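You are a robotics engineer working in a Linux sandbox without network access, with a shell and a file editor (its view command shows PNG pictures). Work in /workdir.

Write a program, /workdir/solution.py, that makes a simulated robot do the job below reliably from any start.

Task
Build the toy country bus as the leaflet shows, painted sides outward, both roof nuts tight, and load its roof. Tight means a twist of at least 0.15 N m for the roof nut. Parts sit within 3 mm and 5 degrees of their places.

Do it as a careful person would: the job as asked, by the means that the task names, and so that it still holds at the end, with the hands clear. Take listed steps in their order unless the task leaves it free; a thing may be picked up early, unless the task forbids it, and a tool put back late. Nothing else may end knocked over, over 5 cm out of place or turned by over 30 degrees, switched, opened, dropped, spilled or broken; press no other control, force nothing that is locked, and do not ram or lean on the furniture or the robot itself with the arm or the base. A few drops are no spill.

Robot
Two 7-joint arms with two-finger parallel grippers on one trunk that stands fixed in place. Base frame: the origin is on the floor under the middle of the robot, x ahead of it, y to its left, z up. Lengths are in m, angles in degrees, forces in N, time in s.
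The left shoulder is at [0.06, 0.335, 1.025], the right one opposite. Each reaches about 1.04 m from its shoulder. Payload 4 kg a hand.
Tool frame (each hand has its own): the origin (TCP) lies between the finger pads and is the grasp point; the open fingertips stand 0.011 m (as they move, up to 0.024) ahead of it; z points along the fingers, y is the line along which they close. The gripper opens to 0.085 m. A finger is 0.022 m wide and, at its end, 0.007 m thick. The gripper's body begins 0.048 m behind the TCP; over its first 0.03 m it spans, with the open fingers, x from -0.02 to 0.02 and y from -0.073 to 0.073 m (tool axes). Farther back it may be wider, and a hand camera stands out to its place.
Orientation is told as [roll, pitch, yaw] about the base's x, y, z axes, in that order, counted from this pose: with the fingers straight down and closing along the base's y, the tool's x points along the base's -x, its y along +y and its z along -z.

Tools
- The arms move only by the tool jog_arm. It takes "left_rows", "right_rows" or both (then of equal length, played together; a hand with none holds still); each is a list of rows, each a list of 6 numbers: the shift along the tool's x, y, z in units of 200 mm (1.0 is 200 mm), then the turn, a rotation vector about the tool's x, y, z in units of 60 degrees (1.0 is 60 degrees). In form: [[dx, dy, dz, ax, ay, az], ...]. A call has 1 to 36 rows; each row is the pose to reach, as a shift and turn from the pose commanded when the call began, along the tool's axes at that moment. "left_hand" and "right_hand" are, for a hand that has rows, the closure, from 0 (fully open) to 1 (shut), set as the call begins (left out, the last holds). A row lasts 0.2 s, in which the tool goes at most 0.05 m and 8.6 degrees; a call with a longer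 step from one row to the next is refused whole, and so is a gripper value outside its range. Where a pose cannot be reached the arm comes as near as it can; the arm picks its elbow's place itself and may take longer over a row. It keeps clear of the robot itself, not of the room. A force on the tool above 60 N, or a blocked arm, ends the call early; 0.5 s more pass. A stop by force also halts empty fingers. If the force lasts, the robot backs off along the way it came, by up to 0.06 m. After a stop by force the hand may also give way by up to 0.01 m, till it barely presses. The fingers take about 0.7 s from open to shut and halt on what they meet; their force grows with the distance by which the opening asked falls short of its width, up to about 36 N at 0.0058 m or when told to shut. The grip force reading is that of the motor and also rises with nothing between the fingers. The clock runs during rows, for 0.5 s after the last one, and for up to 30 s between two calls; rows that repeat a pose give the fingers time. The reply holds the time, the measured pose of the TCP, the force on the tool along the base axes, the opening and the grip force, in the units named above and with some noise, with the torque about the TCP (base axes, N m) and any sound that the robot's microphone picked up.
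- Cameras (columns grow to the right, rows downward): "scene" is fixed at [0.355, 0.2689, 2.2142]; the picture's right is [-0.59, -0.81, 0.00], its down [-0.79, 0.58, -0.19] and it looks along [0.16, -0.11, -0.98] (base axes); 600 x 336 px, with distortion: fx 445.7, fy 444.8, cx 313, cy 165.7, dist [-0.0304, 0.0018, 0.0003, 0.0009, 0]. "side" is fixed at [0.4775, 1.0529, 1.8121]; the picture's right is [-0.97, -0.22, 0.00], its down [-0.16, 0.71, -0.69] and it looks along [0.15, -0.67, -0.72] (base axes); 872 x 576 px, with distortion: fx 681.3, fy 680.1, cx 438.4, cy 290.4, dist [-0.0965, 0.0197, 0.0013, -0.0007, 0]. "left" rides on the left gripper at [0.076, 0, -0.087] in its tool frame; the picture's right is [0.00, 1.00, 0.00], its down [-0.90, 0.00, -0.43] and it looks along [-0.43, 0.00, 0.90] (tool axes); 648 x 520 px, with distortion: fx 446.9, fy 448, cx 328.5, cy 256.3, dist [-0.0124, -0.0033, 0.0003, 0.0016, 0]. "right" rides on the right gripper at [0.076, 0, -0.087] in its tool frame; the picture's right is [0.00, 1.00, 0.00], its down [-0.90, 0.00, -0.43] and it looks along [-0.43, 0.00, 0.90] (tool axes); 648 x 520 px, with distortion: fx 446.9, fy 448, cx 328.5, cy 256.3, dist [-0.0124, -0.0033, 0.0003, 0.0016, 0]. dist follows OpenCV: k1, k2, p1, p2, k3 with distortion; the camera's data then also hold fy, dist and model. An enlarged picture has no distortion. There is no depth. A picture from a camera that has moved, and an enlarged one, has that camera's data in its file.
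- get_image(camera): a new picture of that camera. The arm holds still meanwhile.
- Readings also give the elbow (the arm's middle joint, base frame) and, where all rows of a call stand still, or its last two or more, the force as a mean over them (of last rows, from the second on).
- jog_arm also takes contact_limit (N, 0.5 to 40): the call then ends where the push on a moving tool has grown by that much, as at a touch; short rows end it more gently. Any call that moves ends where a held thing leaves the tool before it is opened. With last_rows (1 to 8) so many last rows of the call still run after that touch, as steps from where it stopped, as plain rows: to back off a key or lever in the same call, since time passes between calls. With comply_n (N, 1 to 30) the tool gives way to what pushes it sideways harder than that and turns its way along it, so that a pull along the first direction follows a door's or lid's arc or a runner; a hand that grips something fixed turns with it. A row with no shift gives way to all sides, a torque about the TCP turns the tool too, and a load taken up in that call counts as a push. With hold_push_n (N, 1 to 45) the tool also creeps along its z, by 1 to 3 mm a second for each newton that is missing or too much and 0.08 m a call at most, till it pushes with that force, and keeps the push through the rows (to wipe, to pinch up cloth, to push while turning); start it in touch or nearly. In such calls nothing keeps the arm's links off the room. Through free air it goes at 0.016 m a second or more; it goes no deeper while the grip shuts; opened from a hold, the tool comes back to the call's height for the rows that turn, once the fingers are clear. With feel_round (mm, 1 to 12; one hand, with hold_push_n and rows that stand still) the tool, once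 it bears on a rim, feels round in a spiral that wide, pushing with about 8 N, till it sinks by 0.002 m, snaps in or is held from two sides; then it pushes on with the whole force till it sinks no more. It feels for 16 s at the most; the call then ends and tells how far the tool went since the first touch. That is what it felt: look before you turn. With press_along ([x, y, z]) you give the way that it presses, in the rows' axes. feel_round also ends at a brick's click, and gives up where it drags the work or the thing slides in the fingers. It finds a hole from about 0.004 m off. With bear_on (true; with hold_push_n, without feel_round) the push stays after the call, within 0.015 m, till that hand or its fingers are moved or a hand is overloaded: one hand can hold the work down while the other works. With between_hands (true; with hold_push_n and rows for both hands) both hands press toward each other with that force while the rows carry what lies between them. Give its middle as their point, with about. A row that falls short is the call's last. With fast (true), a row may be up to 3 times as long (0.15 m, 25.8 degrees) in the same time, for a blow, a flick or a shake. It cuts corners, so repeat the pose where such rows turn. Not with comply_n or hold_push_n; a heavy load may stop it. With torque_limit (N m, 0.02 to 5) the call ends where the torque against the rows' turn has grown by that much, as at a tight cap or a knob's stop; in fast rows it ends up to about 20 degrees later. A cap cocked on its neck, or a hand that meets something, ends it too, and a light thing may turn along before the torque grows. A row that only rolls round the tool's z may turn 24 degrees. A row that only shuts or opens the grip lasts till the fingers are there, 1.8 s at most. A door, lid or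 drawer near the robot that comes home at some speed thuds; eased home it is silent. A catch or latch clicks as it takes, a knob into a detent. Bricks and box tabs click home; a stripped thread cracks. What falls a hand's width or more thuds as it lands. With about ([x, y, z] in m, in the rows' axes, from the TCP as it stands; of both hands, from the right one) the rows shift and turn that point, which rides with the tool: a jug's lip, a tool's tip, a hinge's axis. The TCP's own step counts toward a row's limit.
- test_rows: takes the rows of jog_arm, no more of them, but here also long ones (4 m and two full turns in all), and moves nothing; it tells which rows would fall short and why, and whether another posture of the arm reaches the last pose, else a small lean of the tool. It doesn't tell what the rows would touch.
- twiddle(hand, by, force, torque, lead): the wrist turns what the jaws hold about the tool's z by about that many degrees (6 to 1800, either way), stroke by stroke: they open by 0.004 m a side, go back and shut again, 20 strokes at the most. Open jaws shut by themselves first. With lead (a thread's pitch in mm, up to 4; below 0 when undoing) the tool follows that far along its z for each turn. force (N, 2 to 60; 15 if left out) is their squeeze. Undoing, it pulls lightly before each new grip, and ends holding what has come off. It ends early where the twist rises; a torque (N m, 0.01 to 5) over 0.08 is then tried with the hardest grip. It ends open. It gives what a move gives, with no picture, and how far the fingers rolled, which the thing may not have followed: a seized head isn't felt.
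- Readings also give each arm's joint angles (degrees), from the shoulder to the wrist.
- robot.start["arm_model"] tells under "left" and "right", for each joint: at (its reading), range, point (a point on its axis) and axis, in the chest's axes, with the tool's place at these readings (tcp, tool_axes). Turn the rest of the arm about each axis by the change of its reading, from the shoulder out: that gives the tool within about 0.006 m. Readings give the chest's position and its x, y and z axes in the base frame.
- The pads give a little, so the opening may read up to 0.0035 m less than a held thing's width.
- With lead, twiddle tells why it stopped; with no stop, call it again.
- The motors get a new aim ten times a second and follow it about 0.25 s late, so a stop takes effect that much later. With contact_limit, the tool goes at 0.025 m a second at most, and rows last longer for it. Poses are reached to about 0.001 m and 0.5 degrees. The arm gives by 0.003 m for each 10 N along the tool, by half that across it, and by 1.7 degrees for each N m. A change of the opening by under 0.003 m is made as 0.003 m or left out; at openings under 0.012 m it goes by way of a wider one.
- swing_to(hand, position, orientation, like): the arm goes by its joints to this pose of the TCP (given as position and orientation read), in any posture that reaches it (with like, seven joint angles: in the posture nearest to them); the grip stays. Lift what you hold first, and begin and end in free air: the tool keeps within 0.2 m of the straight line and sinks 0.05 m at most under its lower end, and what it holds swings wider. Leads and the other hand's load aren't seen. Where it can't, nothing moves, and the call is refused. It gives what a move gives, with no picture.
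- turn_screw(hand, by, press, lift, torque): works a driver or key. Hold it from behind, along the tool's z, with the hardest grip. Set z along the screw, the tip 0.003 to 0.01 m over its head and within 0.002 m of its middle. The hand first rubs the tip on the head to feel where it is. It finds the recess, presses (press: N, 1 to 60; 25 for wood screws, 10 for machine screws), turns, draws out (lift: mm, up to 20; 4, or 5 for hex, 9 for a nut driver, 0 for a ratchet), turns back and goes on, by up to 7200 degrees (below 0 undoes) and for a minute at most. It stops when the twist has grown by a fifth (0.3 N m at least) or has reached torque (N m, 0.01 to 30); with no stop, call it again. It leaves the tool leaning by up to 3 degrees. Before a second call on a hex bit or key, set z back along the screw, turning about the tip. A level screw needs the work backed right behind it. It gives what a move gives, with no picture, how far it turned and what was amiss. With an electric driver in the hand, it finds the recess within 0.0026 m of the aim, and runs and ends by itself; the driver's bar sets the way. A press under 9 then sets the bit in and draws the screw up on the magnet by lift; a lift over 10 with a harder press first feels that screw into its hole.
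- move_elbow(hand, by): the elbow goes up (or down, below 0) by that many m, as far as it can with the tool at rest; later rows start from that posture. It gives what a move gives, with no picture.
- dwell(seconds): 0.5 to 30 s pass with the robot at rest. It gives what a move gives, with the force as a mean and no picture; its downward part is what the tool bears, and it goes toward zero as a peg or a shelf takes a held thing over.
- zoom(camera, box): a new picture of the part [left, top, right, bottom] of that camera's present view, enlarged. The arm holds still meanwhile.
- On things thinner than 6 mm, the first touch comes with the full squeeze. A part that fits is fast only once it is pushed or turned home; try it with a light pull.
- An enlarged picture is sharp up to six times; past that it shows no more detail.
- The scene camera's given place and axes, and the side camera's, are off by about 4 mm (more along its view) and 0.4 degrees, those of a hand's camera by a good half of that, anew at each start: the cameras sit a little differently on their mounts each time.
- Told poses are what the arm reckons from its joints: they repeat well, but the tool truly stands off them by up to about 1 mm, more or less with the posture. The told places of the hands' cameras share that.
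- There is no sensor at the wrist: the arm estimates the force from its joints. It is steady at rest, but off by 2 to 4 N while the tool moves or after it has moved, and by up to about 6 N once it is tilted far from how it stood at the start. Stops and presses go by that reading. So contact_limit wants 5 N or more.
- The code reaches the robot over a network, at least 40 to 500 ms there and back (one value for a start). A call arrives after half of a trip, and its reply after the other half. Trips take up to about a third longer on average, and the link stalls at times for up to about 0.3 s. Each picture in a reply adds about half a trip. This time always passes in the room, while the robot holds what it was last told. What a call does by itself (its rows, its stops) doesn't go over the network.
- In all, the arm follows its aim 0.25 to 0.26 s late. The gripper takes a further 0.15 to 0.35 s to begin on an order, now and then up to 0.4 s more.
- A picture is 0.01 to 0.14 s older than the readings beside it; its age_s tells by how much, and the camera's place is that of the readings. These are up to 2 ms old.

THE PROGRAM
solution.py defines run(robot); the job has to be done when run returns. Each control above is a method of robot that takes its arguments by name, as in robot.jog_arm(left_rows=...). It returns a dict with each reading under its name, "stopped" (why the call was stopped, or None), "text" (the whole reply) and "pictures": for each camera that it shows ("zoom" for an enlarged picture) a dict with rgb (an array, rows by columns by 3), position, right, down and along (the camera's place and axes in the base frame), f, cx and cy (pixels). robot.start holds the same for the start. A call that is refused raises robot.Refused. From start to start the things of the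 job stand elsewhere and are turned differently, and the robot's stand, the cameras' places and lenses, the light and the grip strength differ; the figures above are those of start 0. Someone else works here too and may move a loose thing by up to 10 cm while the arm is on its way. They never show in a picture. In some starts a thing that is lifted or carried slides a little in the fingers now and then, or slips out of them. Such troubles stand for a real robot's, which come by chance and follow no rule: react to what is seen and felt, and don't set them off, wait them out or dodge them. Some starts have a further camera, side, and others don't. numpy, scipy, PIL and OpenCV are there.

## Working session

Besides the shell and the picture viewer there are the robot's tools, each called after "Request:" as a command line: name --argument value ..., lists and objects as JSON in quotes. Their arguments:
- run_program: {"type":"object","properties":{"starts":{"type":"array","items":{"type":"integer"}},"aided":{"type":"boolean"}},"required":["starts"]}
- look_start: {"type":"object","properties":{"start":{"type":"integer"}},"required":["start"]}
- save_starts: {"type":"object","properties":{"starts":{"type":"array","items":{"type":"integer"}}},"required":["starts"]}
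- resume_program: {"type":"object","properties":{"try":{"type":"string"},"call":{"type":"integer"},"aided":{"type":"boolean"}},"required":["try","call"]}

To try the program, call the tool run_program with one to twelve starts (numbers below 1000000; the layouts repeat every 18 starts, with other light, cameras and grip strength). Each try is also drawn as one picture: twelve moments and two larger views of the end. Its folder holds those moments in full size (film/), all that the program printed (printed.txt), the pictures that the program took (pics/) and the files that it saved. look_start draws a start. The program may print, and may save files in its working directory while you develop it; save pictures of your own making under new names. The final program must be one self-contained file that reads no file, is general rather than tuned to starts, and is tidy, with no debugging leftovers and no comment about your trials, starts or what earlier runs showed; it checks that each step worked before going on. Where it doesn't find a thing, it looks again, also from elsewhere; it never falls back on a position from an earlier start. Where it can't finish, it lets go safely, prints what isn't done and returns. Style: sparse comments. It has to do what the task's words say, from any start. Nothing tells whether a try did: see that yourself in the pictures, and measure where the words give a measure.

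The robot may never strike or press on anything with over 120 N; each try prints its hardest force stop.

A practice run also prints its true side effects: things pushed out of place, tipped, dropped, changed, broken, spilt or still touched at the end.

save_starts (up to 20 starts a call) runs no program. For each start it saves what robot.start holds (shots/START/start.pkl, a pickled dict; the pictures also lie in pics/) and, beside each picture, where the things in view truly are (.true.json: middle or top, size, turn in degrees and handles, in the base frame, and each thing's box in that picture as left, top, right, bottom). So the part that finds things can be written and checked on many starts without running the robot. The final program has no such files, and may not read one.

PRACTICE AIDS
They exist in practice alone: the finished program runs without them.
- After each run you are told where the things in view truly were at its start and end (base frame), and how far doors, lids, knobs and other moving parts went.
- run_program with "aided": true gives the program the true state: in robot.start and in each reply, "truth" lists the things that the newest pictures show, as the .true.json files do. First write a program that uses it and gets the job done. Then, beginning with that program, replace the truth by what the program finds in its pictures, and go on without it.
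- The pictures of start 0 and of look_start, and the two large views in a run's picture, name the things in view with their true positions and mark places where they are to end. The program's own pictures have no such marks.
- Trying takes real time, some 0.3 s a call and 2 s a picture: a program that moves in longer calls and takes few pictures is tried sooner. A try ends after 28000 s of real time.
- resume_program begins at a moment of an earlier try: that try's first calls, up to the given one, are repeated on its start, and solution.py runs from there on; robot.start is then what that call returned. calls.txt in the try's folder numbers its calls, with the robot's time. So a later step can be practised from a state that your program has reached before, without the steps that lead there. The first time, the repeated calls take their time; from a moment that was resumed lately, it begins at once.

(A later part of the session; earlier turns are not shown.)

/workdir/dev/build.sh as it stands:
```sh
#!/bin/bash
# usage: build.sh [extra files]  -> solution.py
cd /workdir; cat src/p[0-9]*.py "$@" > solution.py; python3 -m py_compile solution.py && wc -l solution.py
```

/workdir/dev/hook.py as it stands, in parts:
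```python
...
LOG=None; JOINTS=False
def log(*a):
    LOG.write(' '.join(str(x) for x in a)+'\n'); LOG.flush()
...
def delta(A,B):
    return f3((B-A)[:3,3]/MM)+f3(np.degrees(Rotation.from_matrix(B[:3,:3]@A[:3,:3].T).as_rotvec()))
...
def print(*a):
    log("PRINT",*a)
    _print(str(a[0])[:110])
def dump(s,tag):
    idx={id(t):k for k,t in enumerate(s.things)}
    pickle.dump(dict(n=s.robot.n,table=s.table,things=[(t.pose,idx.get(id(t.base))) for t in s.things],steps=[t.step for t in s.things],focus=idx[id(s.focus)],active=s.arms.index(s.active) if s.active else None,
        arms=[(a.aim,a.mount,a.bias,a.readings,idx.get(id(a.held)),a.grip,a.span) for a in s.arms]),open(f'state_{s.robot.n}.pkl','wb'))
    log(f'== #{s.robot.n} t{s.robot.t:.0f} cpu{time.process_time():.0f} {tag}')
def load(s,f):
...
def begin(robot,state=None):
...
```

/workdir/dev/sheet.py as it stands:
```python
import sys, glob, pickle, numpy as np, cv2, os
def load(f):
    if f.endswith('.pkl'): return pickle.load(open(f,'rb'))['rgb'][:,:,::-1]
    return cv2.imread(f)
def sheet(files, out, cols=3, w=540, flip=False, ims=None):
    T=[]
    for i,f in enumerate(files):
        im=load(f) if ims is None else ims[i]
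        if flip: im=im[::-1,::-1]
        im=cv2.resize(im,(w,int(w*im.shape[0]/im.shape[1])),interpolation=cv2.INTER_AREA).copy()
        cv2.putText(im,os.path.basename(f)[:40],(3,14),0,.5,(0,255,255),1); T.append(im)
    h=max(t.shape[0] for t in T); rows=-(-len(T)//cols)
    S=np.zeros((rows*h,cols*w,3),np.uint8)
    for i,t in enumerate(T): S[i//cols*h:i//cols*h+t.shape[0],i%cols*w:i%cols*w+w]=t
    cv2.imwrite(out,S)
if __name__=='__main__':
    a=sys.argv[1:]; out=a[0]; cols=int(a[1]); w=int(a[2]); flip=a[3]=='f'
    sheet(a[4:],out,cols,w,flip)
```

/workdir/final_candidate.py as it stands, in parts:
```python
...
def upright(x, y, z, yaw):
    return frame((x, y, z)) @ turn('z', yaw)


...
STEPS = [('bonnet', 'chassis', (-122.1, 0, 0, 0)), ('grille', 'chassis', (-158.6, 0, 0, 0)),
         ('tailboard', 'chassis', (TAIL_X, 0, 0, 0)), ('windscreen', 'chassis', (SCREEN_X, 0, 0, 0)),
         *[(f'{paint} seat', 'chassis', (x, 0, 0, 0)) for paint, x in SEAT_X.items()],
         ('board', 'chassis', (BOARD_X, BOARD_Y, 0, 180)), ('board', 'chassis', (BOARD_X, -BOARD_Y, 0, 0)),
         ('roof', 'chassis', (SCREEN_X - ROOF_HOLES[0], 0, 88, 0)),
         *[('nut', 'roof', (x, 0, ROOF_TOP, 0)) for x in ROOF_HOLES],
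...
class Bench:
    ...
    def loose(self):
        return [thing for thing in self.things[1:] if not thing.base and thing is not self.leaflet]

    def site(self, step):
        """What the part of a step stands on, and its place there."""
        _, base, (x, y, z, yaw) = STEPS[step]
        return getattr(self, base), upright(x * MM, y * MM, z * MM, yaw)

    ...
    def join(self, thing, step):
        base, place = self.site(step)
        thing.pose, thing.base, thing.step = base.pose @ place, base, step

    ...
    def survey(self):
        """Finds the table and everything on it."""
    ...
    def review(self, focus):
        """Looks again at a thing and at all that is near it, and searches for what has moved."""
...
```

View /tmp/m534.png

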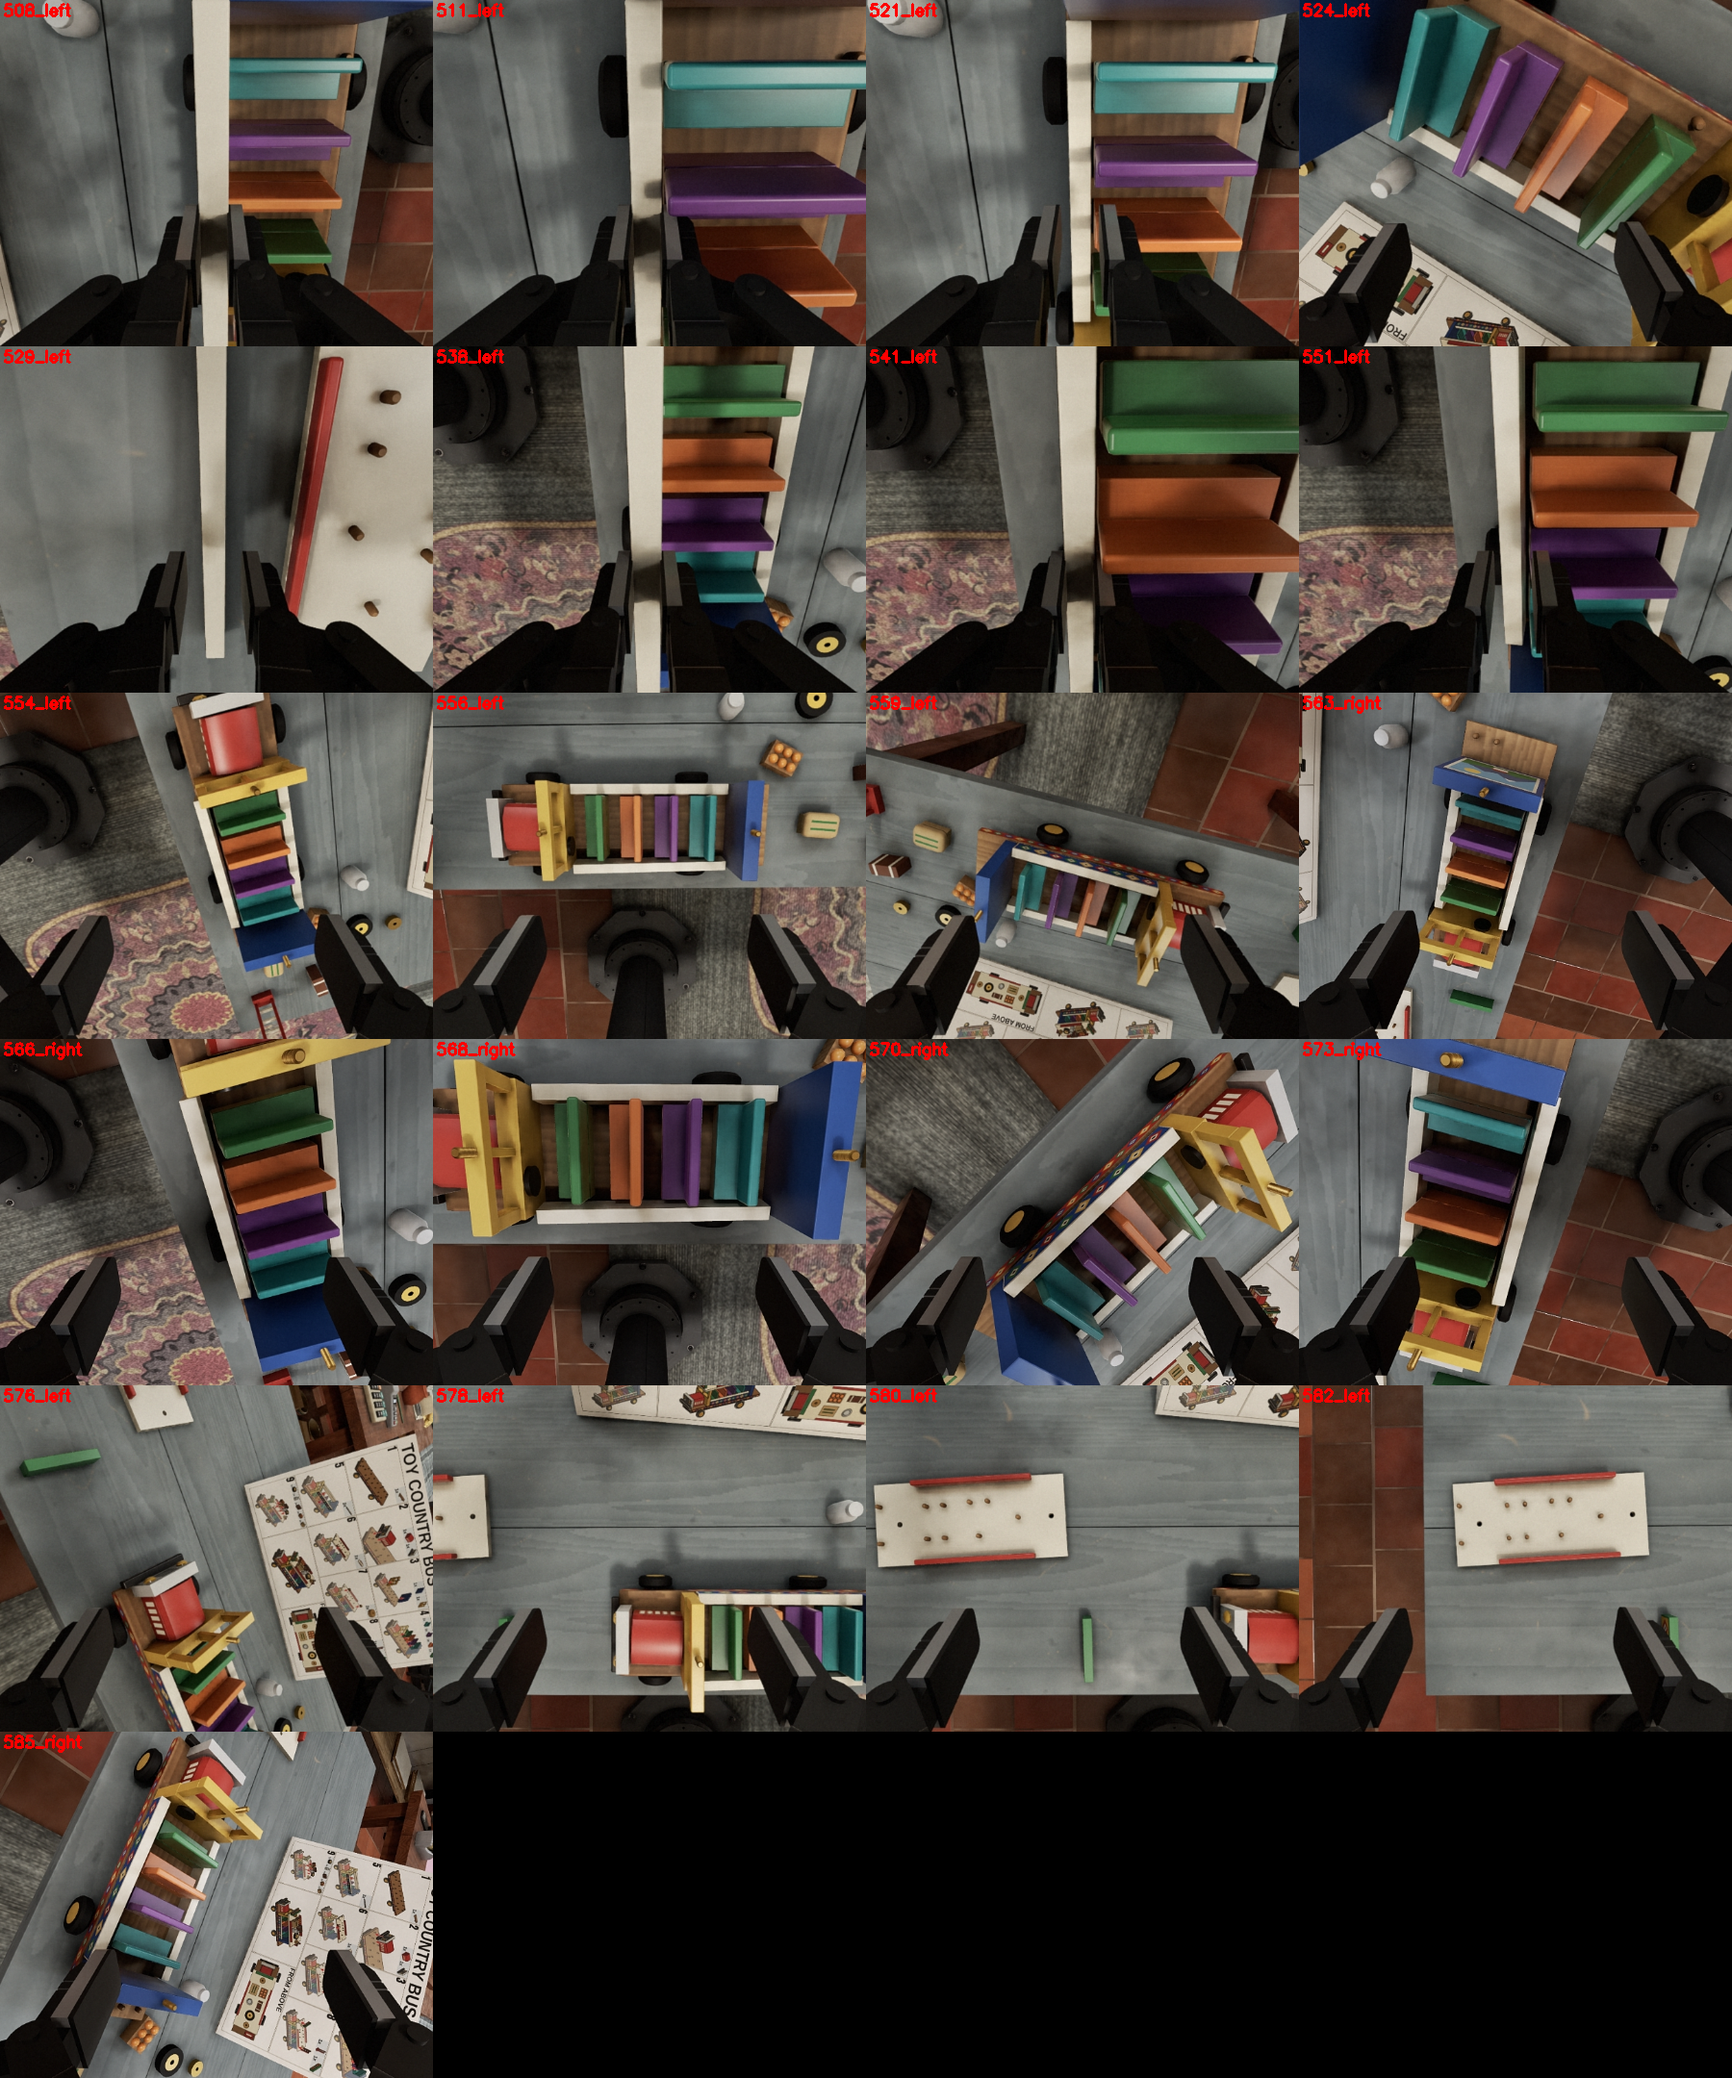

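```bash
cd /workdir; python - <<'E'
import cv2,numpy as np
d='runs/045_start534/pics/'
ims=[cv2.resize(cv2.imread(d+f+'.png'),None,fx=1.3,fy=1.3,interpolation=cv2.INTER_CUBIC) for f in ('541_left','551_left','570_right','568_right')]
cv2.imwrite('/tmp/z534.png',np.vstack([np.hstack(ims[:2]),np.hstack(ims[2:])]))
E
cat src/p4_arm.py; sed -n 1,200p src/p3_fit.py
```

```text
# ---------------------------------------------------------------- the arms

DOWN = np.diag([-1.0, 1.0, -1.0, 1.0])
CAMERA = frame(np.array([75.8, 0, -86.75]) * MM) @ turn('y', -25.48) @ turn('z', 90)
WIDE = 85 * MM
ROW = (49 * MM, 8.4)
UPPER_ARM, FOREARM, WRIST = 0.4208, 0.3143, 0.3095
STRETCH = UPPER_ARM + FOREARM - 5 * MM


class Trouble(Exception):
    """A step that did not work out."""


def tool_pose(position, yaw, lean=(0, 0)):
    """The hand pointing down, rolled by yaw, then tipped by a level rotation vector (degrees)."""
    return twist(np.r_[position, np.radians(lean), 0]) @ turn('z', yaw) @ DOWN


def fingertip(width):
    """How far the fingertips stand ahead of the TCP at this opening."""
    return np.sqrt((57.15 * MM) ** 2 - (width / 2 - 5 * MM) ** 2) - 32.5 * MM


def open_pads():
    half, tip = 42.65, fingertip(85.3 * MM) / MM
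    profile = [(10.85, tip - 37.1), (10.85, tip - 4), (10.3, tip - 2), (8.85, tip - 0.55), (6.85, tip)]
    return Shape([Solid([(s * x, side * (half + y), z) for x, z in profile for s in (-1, 1) for y in layer])
                  for side in (-1, 1) for layer in ((0, 1.5), (1.5, 6.7))], spacing=1.5)


@functools.lru_cache(None)
def gripper(millimetres):
    """The hand's solids in the tool frame at an opening."""
    h, t = millimetres / 2, fingertip(millimetres * MM) / MM
    links = [(11.0, [(h, t), (h + 7, t), (h + 7, t - 37.5), (h, t - 37.5)]),
             (7.5, [(h + 6, t - 6), (h + 13.5, t - 15), (h + 13.5, t - 38), (h + 6, t - 38)]),
             (14.5, [(h + 6, t - 36), (h + 15, t - 33), (h + 33, t - 41), (h + 33, t - 56), (h + 3, t - 50)]),
             (15.0, [(h + 34, t - 42), (h + 20, t - 50), (45, -96), (68, -96), (max(66, h + 34), -68)]),
             (19.5, [(h + 2, t - 38), (h + 15, t - 38), (h + 15, t - 52), (22, -90), (4, -90), (h + 1, t - 48)])]
    fingers = [Solid([(s * x, side * y, z) for y, z in profile for s in (-1, 1)])
               for x, profile in links for side in (-1, 1)]
    camera = Solid([(x, y, z) for x, z in ((58, -93), (88, -80), (104, -110), (85, -140), (30, -140)) for y in (-19, 19)])
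    return Shape(fingers + [
        box(22, 40, (-100, -47)), lathe((0, 0), [(-140, 41), (-76, 41)]), box((-58, -28), 19, (-126, -81)), camera,
        lathe((0, 0), [(-360, 50), (-140, 50)]), box((0, 90), 48, (-200, -133))], spacing=1000)


class Arm:
    def __init__(self, robot, hand):
        self.robot, self.hand = robot, hand
        self.side = 1 if hand == 'left' else -1
        self.shoulder = np.array(robot.start['chest position']) + robot.start['arm_model'][hand]['point'][1]
        self.note(robot.start)
        self.aim, self.readings = self.pose, 1
        self.mount, self.bias = np.eye(4), np.eye(4)
        self.held, self.span = None, None
        self.grip = self.first_grip = None

    def note(self, reply):
        turned = Rotation.from_euler('xyz', reply[f'{self.hand}_orientation'], degrees=True)
        self.pose = frame(reply[f'{self.hand}_position'], turned.as_matrix()) @ DOWN
        self.width = reply[f'{self.hand}_gripper_width']
        self.bend, self.roll = reply[f'{self.hand}_joint angles'][5:]

    def command(self, control, **arguments):
        try:
            reply = getattr(self.robot, control)(**arguments)
        except self.robot.Refused as refusal:
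            raise Trouble(f'the {self.hand} arm refused: {refusal}')
        self.note(reply)
        return reply

    @property
    def tool(self):
        """The tool's pose as the camera's data tell it, which differs a little from the readings."""
        return self.pose @ self.bias

    def attitude(self, T):
        """The yaw and lean that tool_pose takes, with the yaw within the last joint's travel."""
        axis = np.cross(-UP, T[:3, 2])
        lean = unit(axis) * np.arctan2(np.linalg.norm(axis), -T[2, 2])
        middle = 180 + self.bearing(T) - (self.side * self.roll if T is self.aim else 0)
        yaw = yaw_of(twist(np.r_[0, 0, 0, -lean]) @ T @ DOWN)
        return middle + wrap(yaw - middle), np.degrees(lean[:2])

    def bearing(self, T):
        x, y, _ = T[:3, 3] - WRIST * T[:3, 2] - self.shoulder
        return np.degrees(np.arctan2(y, x))

    def slack(self, T):
        """How far the pose lies within this arm's reach (m); below zero it is out of reach."""
        reach = T[:3, 3] - WRIST * T[:3, 2] - self.shoulder
        distance = np.linalg.norm(reach)
        slack = STRETCH - distance
        if slack < 0:
            return slack
        ahead = reach / distance
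        along = (UPPER_ARM ** 2 - FOREARM ** 2 + distance ** 2) / (2 * distance)
        elbow = along * ahead + np.sqrt(max(UPPER_ARM ** 2 - along ** 2, 0)) * unit(UP - ahead[2] * ahead)
        bend = np.degrees(np.arccos(np.clip(unit(reach - elbow) @ T[:3, 2], -1, 1)))
        roll = abs(self.attitude(T)[0] - 180 - self.bearing(T))
        return min(slack, (110 - bend) * 3 * MM, (135 - roll) * 3 * MM, distance - 0.33)

    def ease(self, T):
        """The slack at a pose and at the height that it is entered from."""
        slack = self.slack(raised(T, 30 * MM))
        return min(slack, self.slack(T)) if slack > -15 * MM else slack

    def within(self, T):
        """The pose, drawn level toward the shoulder if it is too far off."""
        reach = T[:3, 3] - WRIST * T[:3, 2] - self.shoulder
        level = np.sqrt(max(STRETCH ** 2 - reach[2] ** 2, 0))
        return frame(unit(reach * (1, 1, 0)) * min(0, level - np.hypot(*reach[:2]))) @ T

    def viewpoint(self, eye, target):
        """The easiest pose that puts the camera at eye, looking at the target."""
        along = unit(np.subtract(target, eye))
        right = unit(np.cross(along, (1, 0, 0.01)))
        camera = frame(eye, np.c_[right, np.cross(along, right), along])
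        poses = [camera @ turn('z', roll) @ inv(CAMERA) for roll in range(0, 360, 15)]
        return max(poses, key=lambda T: min(self.slack(T), 30 * MM) + 0.002 * T[0, 0] - 0.03 * T[2, 2])

    def line(self, start, goal, step=45 * MM):
        """Poses from one to the other in steps that a row can take.

        From one strong lean to another the hand goes by way of upright, else the wrist may flip over."""
        (yaw0, lean0), (yaw1, lean1) = self.attitude(start), self.attitude(goal)
        out, back, across = np.linalg.norm([lean0, lean1, lean1 - lean0], axis=1)
        upright_at = out / (out + back) if max(out, back) > 35 and min(out, back, across / 3) > 8 else None
        swing = np.hypot(yaw1 - yaw0, out + back if upright_at else across)
        shift = goal[:3, 3] - start[:3, 3]
        count = int(max(np.linalg.norm(shift) / step, swing / 7.5)) + 1
        knots, leans = ((0, upright_at, 1), (lean0, (0, 0), lean1)) if upright_at else ((0, 1), (lean0, lean1))
        return [tool_pose(start[:3, 3] + s * shift, yaw0 + s * (yaw1 - yaw0), [np.interp(s, knots, part) for part in zip(*leans)])
                for s in np.arange(1, count + 1) / count]

    def follow(self, poses, opening=None, **options):
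        """Runs through the poses. Returns why it ended early, or None."""
        if opening is not None:
            options[f'{self.hand}_hand'] = float(np.clip(1 - opening / WIDE, 0, 1))
        count = next((k for k, T in enumerate(poses) if k == 36 or (k and gap(self.aim, T)[1] > 165)), len(poses))
        rows = [(untwist(inv(self.aim) @ T) / np.repeat([0.2, np.pi / 3], 3)).tolist() for T in poses[:count]]
        reply = self.command('jog_arm', **{f'{self.hand}_rows': rows}, **options)
        stopped = reply['stopped'] or ('out of reach' if 'out of reach' in reply['text'] else None)
        if stopped:
            self.aim, self.readings = self.pose, 0
            return stopped
        self.aim = poses[count - 1]
        return self.follow(poses[count:], **options) if count < len(poses) else None

    def glide(self, goal, opening=None, step=45 * MM, **options):
        poses = [self.aim]
        for T in map(self.within, self.line(self.aim, goal @ inv(self.bias), step)):
            last, count = poses[-1], int(max(np.divide(gap(poses[-1], T), ROW))) + 1
            poses += [last @ twist(untwist(inv(last) @ T) * k / count) for k in range(1, count)] + [T]
        return self.follow(poses[1:], opening, **options)

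    def settle(self):
        """In free air, draws the reckoned command toward the readings; a stop leaves it unsure."""
        self.readings += 1
        self.aim = self.aim @ twist(untwist(inv(self.aim) @ self.pose) * max(0.15, 1 / (self.readings + 0.3)))

    def jaws(self, opening):
        self.follow([self.aim], opening)
        return self.width

    def grips(self):
        return self.width > max(self.span - 5 * MM, 1.5 * MM)

    def tighten(self, torque, pitch):
        """Turns what stands between the jaws clockwise: by how much, and whether the twist rose to the torque."""
        reply = self.command('twiddle', hand=self.hand, by=1800, force=15, torque=torque, lead=pitch / MM)
        self.aim, self.readings = self.pose, 0
        return reply['fingers rolled'], 'rose to the torque' in (reply['stopped'] or '')

    def unwind(self):
        """Swings the arm into the posture that it had at the start; the hand comes back to its pose."""
        angles = Rotation.from_matrix((self.aim @ DOWN)[:3, :3]).as_euler('xyz', degrees=True)
        self.command('swing_to', hand=self.hand, position=self.aim[:3, 3].tolist(), orientation=angles.tolist(),
                     like=list(self.robot.start['arm_model'][self.hand]['at']))
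        self.aim, self.readings = self.pose, 0

    def picture(self):
        return self.robot.get_image(camera=self.hand)['pictures'][self.hand]

    def view(self, picture):
        """The picture as a view that knows where this hand was."""
        view = View(picture, self.mount)
        view.tool = view.told @ inv(CAMERA)
        view.blockers = [(Shape(gripper(round(self.width / MM)).body[:10], spacing=1000), view.tool)]
        return view

    def look(self):
        view = self.view(self.picture())
        self.bias = inv(self.pose) @ view.tool
        return view

    def calibrate(self, pictures):
        """Finds how the camera sits on its mount from where the open fingers show."""
        views = [View(picture) for picture in pictures]
        for view in views:
            view.pose = CAMERA
        shift = fit(open_pads(), np.eye(4), views, spread(1.9, 0.2)).pose
        self.mount = inv(CAMERA) @ inv(shift) @ CAMERA


# ---------------------------------------------------------------- pictures and edge fitting

Fit = collections.namedtuple('Fit', 'pose quality extent')


class View:
    """A picture, freed of distortion, with its camera's pose and the things that may block it."""

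    def __init__(self, picture, mount=np.eye(4)):
        self.rgb = picture['rgb']
        self.K = np.array([[picture['f'], 0, picture['cx']],
                           [0, picture.get('fy', picture['f']), picture['cy']], [0, 0, 1.0]])
        if 'dist' in picture:
            self.rgb = cv2.undistort(self.rgb, self.K, np.array(picture['dist'], float))
        axes = Rotation.from_matrix(np.c_[picture['right'], picture['down'], picture['along']])
        self.told = frame(picture['position'], axes.as_matrix())
        self.pose = self.told @ mount
        self.size = np.array(self.rgb.shape[1::-1])
        self.tone = self.rgb.astype(np.float32) + 40
        self.blockers = []

    @property
    def eye(self):
        return self.pose[:3, 3]

    def project(self, points):
        local = apply(inv(self.pose), points)
        return (local / np.maximum(local[..., 2:], 1e-3)) @ self.K[:2].T

    def cast(self, pixel, z):
        """Where a pixel's ray meets the level z."""
        ray = self.pose[:3, :3] @ np.linalg.solve(self.K, np.r_[pixel, 1])
        return self.eye + ray * (z - self.eye[2]) / min(ray[2], -1e-3)

    def sees(self, points, others=()):
        pixels = self.project(points)
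        seen = ((pixels > 6) & (pixels < self.size - 7)).all(1)
        for shape, T in [*self.blockers, *others]:
            back = inv(T)
            seen[seen] = ~hidden(shape.body, apply(back, points[seen]), apply(back, self.eye), 0.0)
        return seen


class Profiles:
    """Edge strength across a shape's outline in one view, and how the outline moves with the pose."""

    def __init__(self, view, shape, T, basis, sigma, others):
        points, along, weight = shape.outline(apply(inv(T), view.eye))
        points, along = apply(T, points), along @ T[:3, :3].T
        seen = view.sees(points, others)
        points, along, self.weight = points[seen], along[seen], weight[seen]
        self.points, self.count = points, len(points)
        if not self.count:
            return
        pixels = view.project(points)
        tangent = unit(view.project(points + 1e-4 * along) - pixels)
        normal = tangent @ np.array([[0, 1.0], [-1.0, 0]])
        shift = np.stack([((view.project(points + 1e-5 * axis) - pixels) * normal).sum(1) / 1e-5
                          for axis in basis[:3, :3].T], 1)
        self.J = np.c_[shift, np.cross(apply(inv(basis), points), shift)]
        self.doubt = np.median(np.linalg.norm(self.J * sigma, axis=1))
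        self.step = max(0.5, self.doubt / 6)
        self.offsets = np.arange(-30, 31) * self.step
        tone = cv2.GaussianBlur(view.tone, (0, 0), max(0.7, self.step))
        lines = 0
        for slide in (-1.5, 0, 1.5):
            grid = (pixels + slide * tangent)[:, None] + self.offsets[None, :, None] * normal[:, None]
            lines = lines + cv2.remap(tone, grid.astype(np.float32), None, cv2.INTER_LINEAR,
                                      borderMode=cv2.BORDER_REPLICATE) / 3
        rise = np.gradient(lines, axis=1) / min(self.step, 1.0)
        slope, contrast = np.linalg.norm(rise, axis=2), np.linalg.norm(rise / lines, axis=2)
        strength = contrast ** 2 / (contrast ** 2 + 0.04 ** 2)
        left, mid, right = slope[:, :-2], slope[:, 1:-1], slope[:, 2:]
        peak = (mid > left) & (mid >= right)
        self.peaks = np.pad(np.where(peak, strength[:, 1:-1], 0), ((0, 0), (1, 1)))
        bend = np.minimum(left - 2 * mid + right, -1e-9)
        self.places = self.offsets + np.pad(np.where(peak, (left - right) / (2 * bend), 0), ((0, 0), (1, 1))) * self.step

    def score(self, steps):
        blurred = cv2.GaussianBlur(self.peaks.astype(np.float32), (13, 1), 1.6)
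        index = np.clip(np.rint(steps @ self.J.T / self.step).astype(int) + 30, 0, 60)
        return np.minimum(blurred, 0.25)[np.arange(self.count), index] @ self.weight

    def pull(self, step, width):
        """For each sample, the offset to the edges near it and the trust in that."""
        miss = self.places - (self.J @ step)[:, None]
        share = self.peaks * np.exp(-0.5 * (miss / (width * self.step)) ** 2)
        total = share.sum(1)
        return (share * miss).sum(1) / np.maximum(total, 1e-9), total / (total + 0.15)


def fit(shape, T, views, sigma, others=(), axes=None):
    """Moves the pose T until the shape's edges lie on those in the views.

    sigma is the doubt in T along and about the axes (the base's if left out).
    Returns the pose, the share of the outline that found an edge, and how much of the outline shows."""
    chance = np.random.default_rng(0)
    basis = frame(apply(T, shape.middle), axes)
    total = np.zeros(6)
    for scale in (1.0, 0.35, 0.1, 0.0):
        now = basis @ twist(total) @ inv(basis) @ T
        centre = basis @ frame(total[:3])
        sets = [Profiles(view, shape, now, centre, sigma * scale, others) for view in views]
        sets = [s for s in sets if s.count > 4]
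        if not sets:
            return Fit(T, 0.0, 0.0)
        step = np.zeros(6)
        if max(s.doubt for s in sets) > 0.8:
            steps = chance.normal(size=(2500, 6)) * sigma * scale
            steps[0] = 0
            step = steps[np.argmax(sum(s.score(steps) for s in sets))]
        for width in (3.0, 2.5, 2.0, 1.5, 1.5, 1.5):
            H, g = np.diag(sigma ** -2.0), -(total + step) / sigma ** 2
            for s in sets:
                miss, trust = s.pull(step, width)
                w = trust * s.weight / (2.5 * s.step) ** 2 / (1 + s.weight.sum() / 30)
                H, g = H + s.J.T @ (s.J * w[:, None]), g + s.J.T @ (w * miss)
            step = step + np.linalg.solve(H, g)
        extent = sum(s.weight.sum() for s in sets)
        quality = sum(s.pull(step, 2.0)[1] @ s.weight for s in sets) / extent / 0.87
        total = np.r_[total[:3] + step[:3], untwist(twist(step) @ twist(total))[3:]]
    return Fit(basis @ twist(total) @ inv(basis) @ T, quality, extent)


def fit_ends(shape, T, views, sigma, others):
    """Long edges fit anywhere along a slender shape, so this tries it at several places along its x."""
    shifts = np.r_[0, -21:-4:2, 5:22:2]
    fits = [fit(shape, T @ frame((x * MM, 0, 0)), views, sigma, others) for x in shifts]
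    gains = [found.extent * (found.quality - 0.6 - 0.012 * (x != 0)) - 0.05 * abs(x) for found, x in zip(fits, shifts)]
    return fits[np.argmax(gains)].pose
```

View /tmp/z534.png

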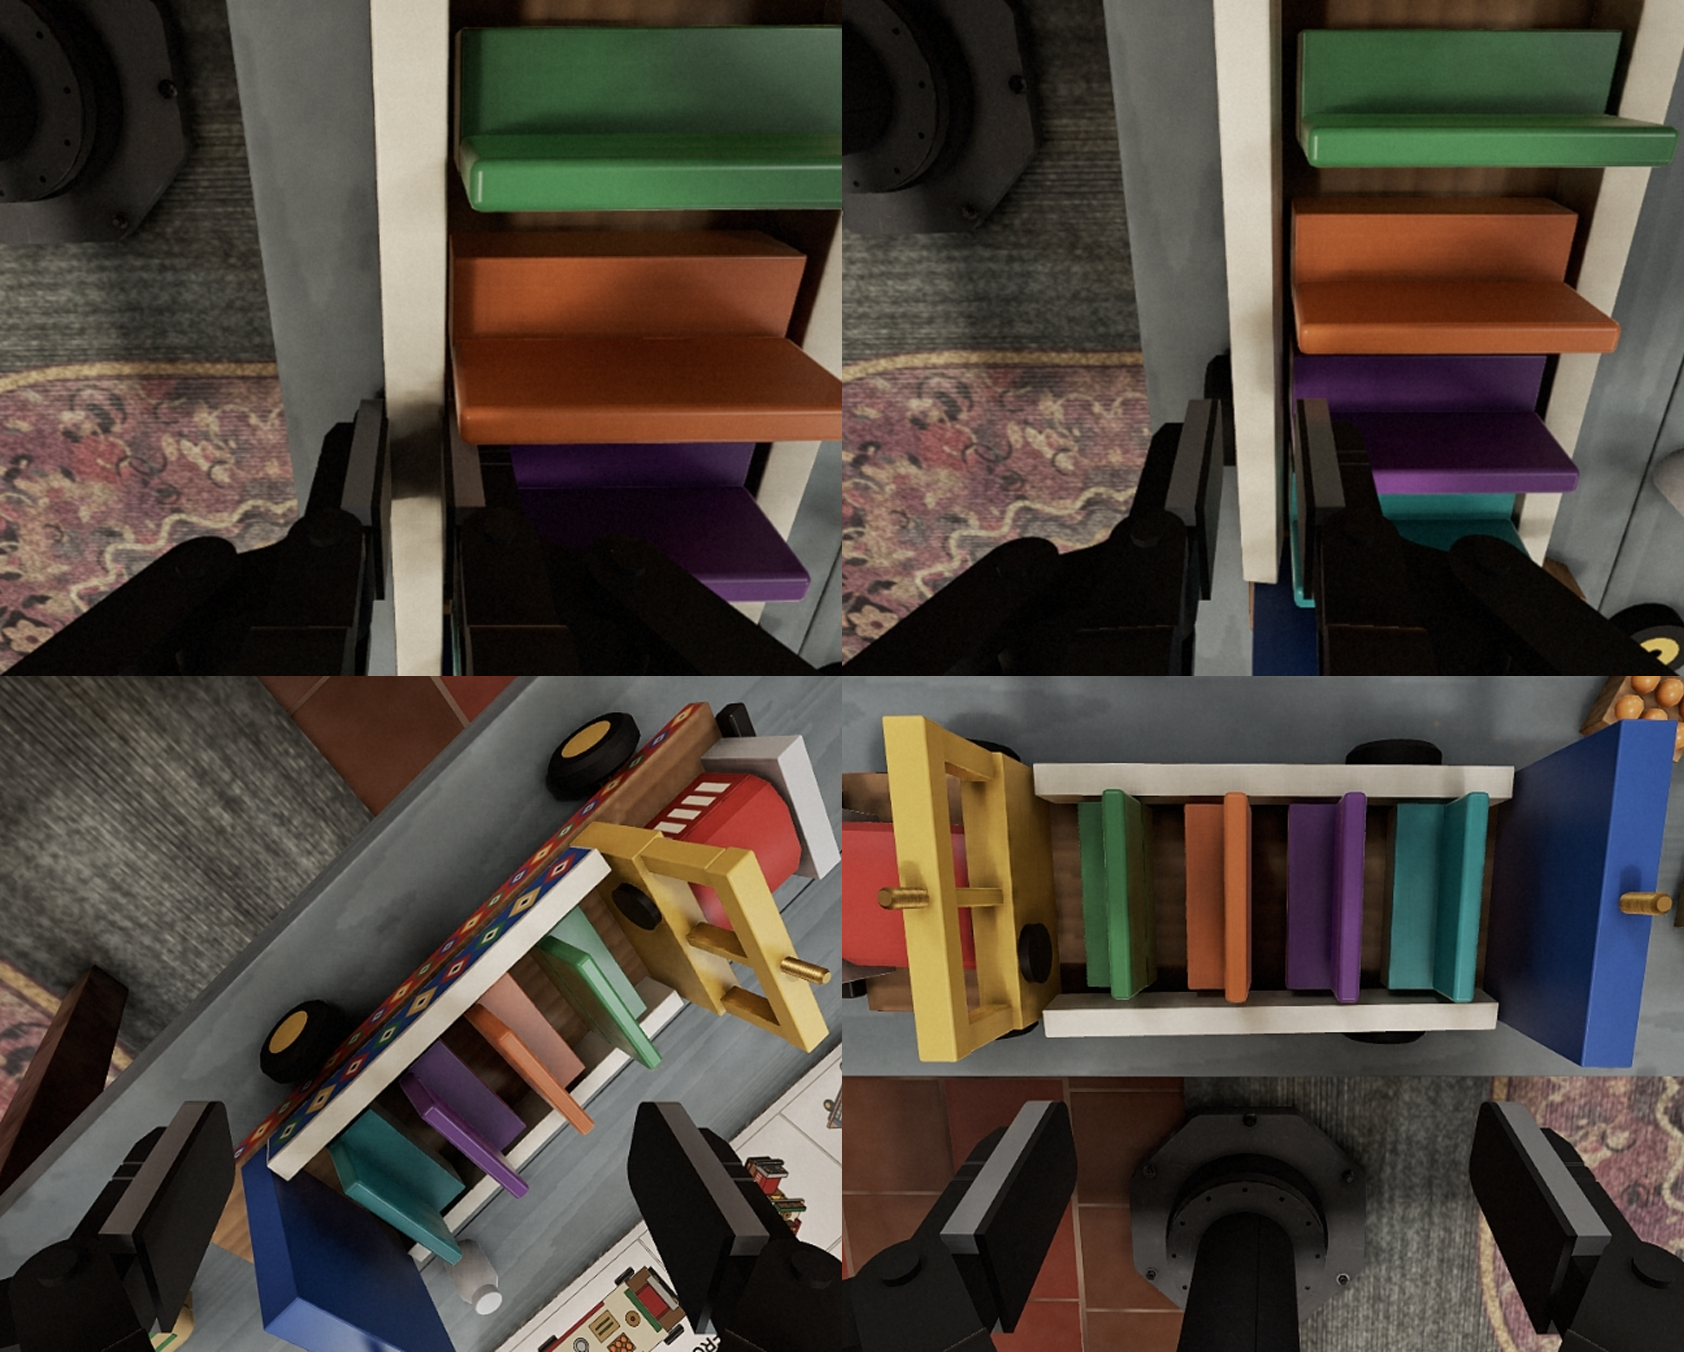

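```bash
cd /workdir; cp -r src dev/src_045; cat > dev/e19.py <<'E'
def run(robot):
    global LOG
    st=pickle.load(open('/workdir/shots/0/start.pkl','rb'))
    for k in ('arm_model','chest position'): robot.start.setdefault(k,st[k])
    b=begin(robot)
    b.chassis.pose=upright(0.619,-0.028,0.79,-90.4); b.active=b.arms[0]
    for k in range(10):
        t=next(t for t in b.loose() if t.kind==STEPS[k][0]); b.join(t,k)
    b.survey(); t.base=t.step=None; b.focus=t
    dump(b,'surveyed')
    try:
        b.review(t); dump(b,'reviewed')
        base,place=b.site(9); log('board',delta(base.pose@place,t.pose))
    except Exception: log(traceback.format_exc()); print('CRASH')
E
dev/build.sh dev/hook.py dev/e19.py; sed -n '/def misfit/,/^$/p;/def offset/,/^$/p' src/p1_shapes.py; sed -n '/^def search_freely/,/^def hole_shade/p' src/p5_find.py
```

```text
2133 solution.py
    def misfit(self, T, goal):
        """How far the foot stands above its place at the most, and how far beside it."""
        if self.is_round:
            T = T @ turn('z', yaw_of(inv(T) @ goal))
        foot = 0.8 * self.points[self.points[:, 2] < self.points[:, 2].min() + MM]
        off = apply(T, foot) - apply(goal, foot)
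        return off[:, 2].max(), np.linalg.norm(off[:, :2], axis=1).max()

    def offset(self, T, U):
        """How far the shape's points lie apart in two poses at the most."""
        if self.is_round:
            T = T @ turn('z', yaw_of(inv(T) @ U))
        return np.linalg.norm(apply(T, self.points) - apply(U, self.points), axis=1).max()

def search_freely(sights, shape, places, table, others, last):
    """Poses of a shape that may lie any way up near the places, one for each spot, best first, with their merit.

    Where the pictures leave a choice, it is taken to stand upright and to point as it last did."""
    def apart(T, poses):
        return all(np.linalg.norm(apply(T - U, shape.middle)) > shape.radius for U in poses)

    level, distinct, found = table[2, 3], [], []
    guesses = sorted(((score, T) for place in places for score, T in evolve(sights, shape, place, level)
                      if on_table(table, apply(T, shape.middle), 5 * MM)), key=lambda g: -g[0])
    for score, T in guesses:
        unlike = all(np.abs(np.abs(T[:3, :3].T @ U[:3, :3]) - np.eye(3)).max() > 0.25
                     or gap(T, U)[0] > 2.2 * shape.radius for U in distinct)
        if (unlike and len(distinct) < 5 and score > 0.6 * guesses[0][0]) or (score > 0 and apart(T, distinct)):
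            distinct.append(T)
    lengths, middle = np.ptp(shape.points, axis=0) ** 4, frame(shape.middle)
    for T in [last] + distinct:
        T = judge_freely(sights, shape, T, level, others)[1]
        for flip in (np.eye(4), *(turn(axis, 180) for axis in 'xyz')):
            merit, U = judge_freely(sights, shape, T @ middle @ flip @ inv(middle), level, others)
            likeness = 0 if shape.is_round else np.average(np.diag(U[:3, :3].T @ last[:3, :3]), weights=lengths)
            found.append((merit + 0.12 * (U[2, 2] > 0.9) + 0.05 * likeness, U))
    found.sort(key=lambda f: -f[0])
    return [(merit, T) for k, (merit, T) in enumerate(found) if apart(T, (U for _, U in found[:k]))]
```

Request:
resume_program --try "045_start534" --call 508

```text
start 534: the program ran to its end; ended at 1094 s after 44 calls; force stops 0; side effects: none; picture: runs/046_start534/film.png
truly, at the start (base frame, m): bus chassis middle [0.744, 0.073, 0.769], turned -89.0 degrees; radiator grille middle [0.591, 0.492, 0.761], turned -67.0 degrees; bus bonnet middle [0.592, 0.236, 0.76], turned -72.0 degrees; windscreen frame middle [0.589, 0.412, 0.792], turned -85.0 degrees; bus tailboard middle [0.625, 0.36, 0.792], turned -107.0 degrees; green bus seat middle [0.592, -0.079, 0.765], turned -118.0 degrees; orange bus seat middle [0.602, -0.225, 0.765], turned -91.0 degrees; purple bus seat middle [0.607, -0.158, 0.765], turned -107.0 degrees; teal bus seat middle [0.592, -0.293, 0.765], turned -64.0 degrees; bus side board middle [0.576, 0.085, 0.751], turned -79.0 degrees; bus side board middle [0.637, 0.061, 0.751], turned -96.0 degrees; bus roof middle [0.763, 0.455, 0.751], turned -87.0 degrees; roof crest middle [0.589, 0.306, 0.751], turned -89.0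 degrees; bus ladder middle [0.583, -0.376, 0.792], turned -83.0 degrees; toy coffee sack middle [0.694, -0.139, 0.755], turned -77.0 degrees; toy orange load middle [0.704, -0.224, 0.754], turned -116.0 degrees
truly, at the end (base frame, m): bus chassis middle [0.619, -0.028, 0.769], turned -90.0 degrees; radiator grille middle [0.62, 0.137, 0.811], turned -90.0 degrees; bus bonnet middle [0.62, 0.095, 0.81], turned -92.0 degrees; windscreen frame middle [0.62, 0.056, 0.842], turned -90.0 degrees; bus tailboard middle [0.618, -0.149, 0.842], turned -91.0 degrees; green bus seat middle [0.619, 0.019, 0.815], turned -90.0 degrees; orange bus seat middle [0.618, -0.024, 0.815], turned -90.0 degrees; purple bus seat middle [0.618, -0.065, 0.815], turned -90.0 degrees; teal bus seat middle [0.618, -0.108, 0.815], turned -91.0 degrees; bus side board middle [0.664, -0.046, 0.801], turned 89.0 degrees; bus side board middle [0.571, -0.046, 0.806], turned -90.0 degrees; bus roof middle [0.763, 0.455, 0.751], turned -87.0 degrees; roof crest middle [0.589, 0.296, 0.751], turned -89.0 degrees; bus ladder middle [0.583, -0.376, 0.792], turned -83.0 degrees; toy coffee sack middle [0.615, -0.28, 0.755], turned -94.0 degrees; toy orange load middle [0.704, -0.224, 0.754], turned -116.0 degrees
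```

```bash
cd /workdir; dev/build.sh; cat runs/046_start534/log.txt | cut -c1-200; ls runs/046_start534; cat dev/d1.py dev/lib.py | head -70
```

```text
2007 solution.py
     #11 J right [-14, 13, -26, 119, -66, 27, 170] elbow [0.15, -0.36, 1.44] [0.52, -0.11, 1.02] [46, 12, -50]
  search roof 2.10(762.4 456.6)-87 2.07(762.7 456.6)-87 1.79(762.4 457.2)93
  search leaflet 1.53(898.4 -2.9)-95 1.53(897.8 -3.1)-95 1.30(887.9 -113.9)-95
  search crest 2.21(589.1 297.2)-88 2.17(588.9 297.1)-88 1.98(589.1 297.2)92
  search ladder 1.93(583.6 -377.5)-83 1.92(583.7 -377.6)-83 1.91(583.7 -377.5)97
  search sack 2.00(616.7 -282.1)-94 2.00(616.7 -282.0)85 2.00(616.7 -282.1)86
  search oranges 2.25(705.8 -224.8)64 2.25(705.7 -224.8)64 2.24(705.8 -224.8)-116
  search suitcase 1.98(690.8 -355.7)-82 1.97(690.8 -355.8)98 1.87(690.9 -359.0)-82
  search nut 2.02(844.3 -275.2)6 2.01(844.3 -275.2)6 1.81(786.0 -352.5)-0
  search nut 1.81(786.1 -352.4)6 1.81(786.0 -352.5)-0 1.79(787.2 -356.1)6
  search wheel 1.92(781.2 -264.0)-7 1.92(781.2 -264.0)-7 1.92(781.2 -264.0)-7
  search churn 1.83(771.8 -152.1)-10 1.83(771.8 -152.1)-7 1.83(771.8 -152.1)-7
   #20 fit roof q0.87 (-0.0 0.0 0.1)(0.1 0.0 0.0) e1411
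   #20 fit crest q0.91 (-0.2 -0.0 0.3)(-0.0 -0.0 -0.1) e308
  mark not green 1.05
   #20 fit ladder q0.95 (-2.6 -0.5 0.1)(-0.0 -0.0 -0.1) e176
   #20 fit sack q0.95 (0.0 -0.0 0.1)(0.0 -0.0 -0.1) e215
   #20 fit oranges q0.91 (-0.0 0.0 0.0)(-0.0 0.0 0.1) e567
   #20 fit suitcase q0.96 (0.1 -0.2 1.3)(-0.0 -0.0 0.1) e211
   #20 fit nut q0.86 (-0.1 0.0 0.2)(0.0 -0.0 0.0) e136
   #20 fit nut q0.78 (0.0 0.0 -0.0)(-0.0 -0.0 -0.0) e52
   #20 fit wheel q0.90 (-0.0 0.0 0.0)(-0.0 -0.0 -0.1) e283
   #20 fit churn q0.88 (0.0 0.0 -0.0)(0.0 -0.0 -0.1) e314
== #20 t976 cpu33 surveyed
== #20 t976 cpu33 review board
   #31 fit chassis q0.86 (-0.1 1.3 0.6)(-0.0 0.0 0.1) e5461
 #31 REFIND board
  search board 
  free m1.96 (571.2 -45.9 806.2) (-0.04 0.14 0.99) -89 next []
  free m2.00 (571.5 -47.5 806.1) (-0.05 0.14 0.99) -89 next []
   #40 fit chassis q0.93 (0.1 -1.3 -0.6)(-0.0 -0.0 -0.0) e4348
   #40 fit board q0.98 (-0.0 0.1 -0.0)(0.0 0.0 -0.0) e962
  mark not cream 0.66
  mark not cream 0.41
  hole shade 1.0
  refound (571.5 -47.3 806.0) (-0.05 0.14 0.99) -89
  has_moved roof loose q0.98 e169 off1.7 False
  has_moved crest loose q0.97 e129 off2.1 False
  has_moved ladder loose q0.87 e236 off3.3 False
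  has_moved sack loose q0.91 e278 off2.2 False
  has_moved oranges loose q0.88 e402 off1.4 False
  has_moved suitcase loose q0.98 e286 off2.8 False
  has_moved nut loose q0.92 e38 off0.3 False
  has_moved nut loose q0.92 e30 off1.7 False
  has_moved wheel loose q0.97 e155 off1.6 False
  has_moved churn loose q0.92 e229 off0.4 False
  has_moved tailboard fitted q0.93 e685 off2.1 False
  has_moved windscreen fitted q0.86 e1194 off1.9 False
  has_moved bonnet fitted q0.90 e419 off1.7 False
  has_moved green seat fitted q0.93 e442 off1.8 False
  has_moved orange seat fitted q0.93 e454 off1.3 False
  has_moved purple seat fitted q0.88 e401 off3.5 False
  has_moved teal seat fitted q0.86 e438 off1.7 False
  has_moved board fitted q0.98 e540 off1.3 False
  has_moved grille fitted q0.91 e281 off2.2 False
== #44 t1093 cpu75 reviewed
board (-0.8 -0.0 5.2)(2.8 -8.1 0.7)
calls.txt
film
film.png
fits
log.txt
pics
printed.txt
solution.py
state_20.pkl
state_44.pkl
from lib import *
exec(open('hook.py').read().split('def dump')[1].join(['def dump','']).split("spy(Builder,'do_step'")[0])
def f3(v): return '('+' '.join('%.1f'%x for x in v)+')'
def bench(f):
    r=FakeRobot(0); b=Builder(r); load(b,f); return b
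if __name__=='__main__':
  for n in (391,407):
    b=bench(f'/workdir/runs/024_start206/state_{n}.pkl')
    base,place=b.site(10); goal=base.pose@place; t=b.roof
    print(n,f3(t.pose[:3,3]/MM),t.pose[2,:3],yaw_of(t.pose),f3(goal[:3,3]/MM),goal[2,:3])
    p=b.plan(t,[(goal,0)]); print(p and (p.merit,p.arm.hand,p.grasp.round(3),p.width))
    up=t.pose[2,:3]
    for w,axes,places,merit in holds(t.shape,tuple(up.round(2)),range(-60,61,5))[:8]: print(round(w/MM,1),axes[:,2].round(2),axes[:,1].round(2),len(places),merit.max().round(2))
def states(run): return sorted(glob.glob(f'/workdir/runs/{run}/state_*.pkl'),key=lambda f:int(f.split('_')[-1][:-4]))
def pics(b,run,lo,hi):
    out=[]
    for f in sorted(glob.glob(f'/workdir/runs/{run}/pics/*.png'),key=lambda f:int(os.path.basename(f).split('_')[0])):
        n,h=os.path.basename(f)[:-4].split('_')[:2]
        if lo<=int(n)<=hi and h in HANDS:
            a=b.arms[HANDS.index(h)]; a.width=0.085; out.append(a.view(loadpic(f)))
    return out
import glob, pickle, json, os, sys, time
for _f in sorted(glob.glob('/workdir/src/p[0-9]*.py')):
    exec(compile(open(_f).read(), _f, 'exec'))
sys.path.insert(0,'/workdir/dev')
from sheet import sheet
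def pk(f): return pickle.load(open(f,'rb'))
def loadpic(f):
    d=json.load(open(f[:-4]+'.json')); d={k:(np.array(v) if isinstance(v,list) else v) for k,v in d.items()}
    d['rgb']=cv2.imread(f)[:,:,::-1].copy(); return d
def overlay(view, items, scale=1.0, crop=None, others=()):
    im=cv2.resize(view.rgb[:,:,::-1],None,fx=scale,fy=scale,interpolation=cv2.INTER_CUBIC).copy(); allp=[]
    for shape,T in items:
        p,a,w=shape.outline(apply(inv(T),view.eye)); P=apply(T,p); P=P[view.sees(P,[o for o in others if o[1] is not T])]
        if len(P)==0: continue
        uv=(view.project(P)+0.5)*scale-0.5; allp.append(uv)
        for u,v in uv: cv2.circle(im,(int(u*16),int(v*16)),16,(255,0,255),-1,cv2.LINE_AA,4)
    if crop and allp:
        uv=np.vstack(allp); c=(uv.min(0)+uv.max(0))/2; h=max(uv.max(0)-uv.min(0))/2+crop
        M=np.array([[1,0,h-c[0]],[0,1,h-c[1]]]); im=cv2.warpAffine(im,M,(int(2*h),int(2*h)))
    return im
def tool(s,h): return frame(s[h+'_position'],Rotation.from_euler('xyz',s[h+'_orientation'],degrees=True).as_matrix()@np.diag([-1,1,-1]))
NAMES={'bus chassis':'chassis','radiator grille':'grille','bus bonnet':'bonnet','windscreen frame':'windscreen','bus tailboard':'tailboard','green bus seat':'green seat','orange bus seat':'orange seat','purple bus seat':'purple seat','teal bus seat':'teal seat','bus side board':'board','bus roof':'roof','roof crest':'crest','bus ladder':'ladder','toy coffee sack':'sack','toy orange load':'oranges'}
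def truth_of(i):
    out=[]
    for t in json.load(open(f'/workdir/shots/{i%18}/pics/000_scene.true.json'))['things']:
        n=NAMES[t['name']]; sh=SHAPES[n]; T=upright(*t['centre'][:2],0.74,t['yaw'])@frame((-sh.middle[0],-sh.middle[1],-sh.points[:,2].min())); out.append((n,T))
    return out
class FakeRobot:
    def __init__(s,i): s.start=pk(f'/workdir/shots/{i}/start.pkl')
TABLE0=frame((0.87,0.08,0.74))
def survey_views(i,run='011',with_start=False):
    r=FakeRobot(i); arms={h:Arm(r,h) for h in HANDS}; rec=pk(f'/workdir/runs/{run}_start{i}/survey.pkl'); views=[]
    for h,a in arms.items():
        pics=[p for hh,p,_ in rec if hh==h]+([r.start['pictures'][h]] if with_start else []); a.calibrate(pics); views+=[a.view(p) for p in pics]
    return views,arms,View(rec[-1][1])
```

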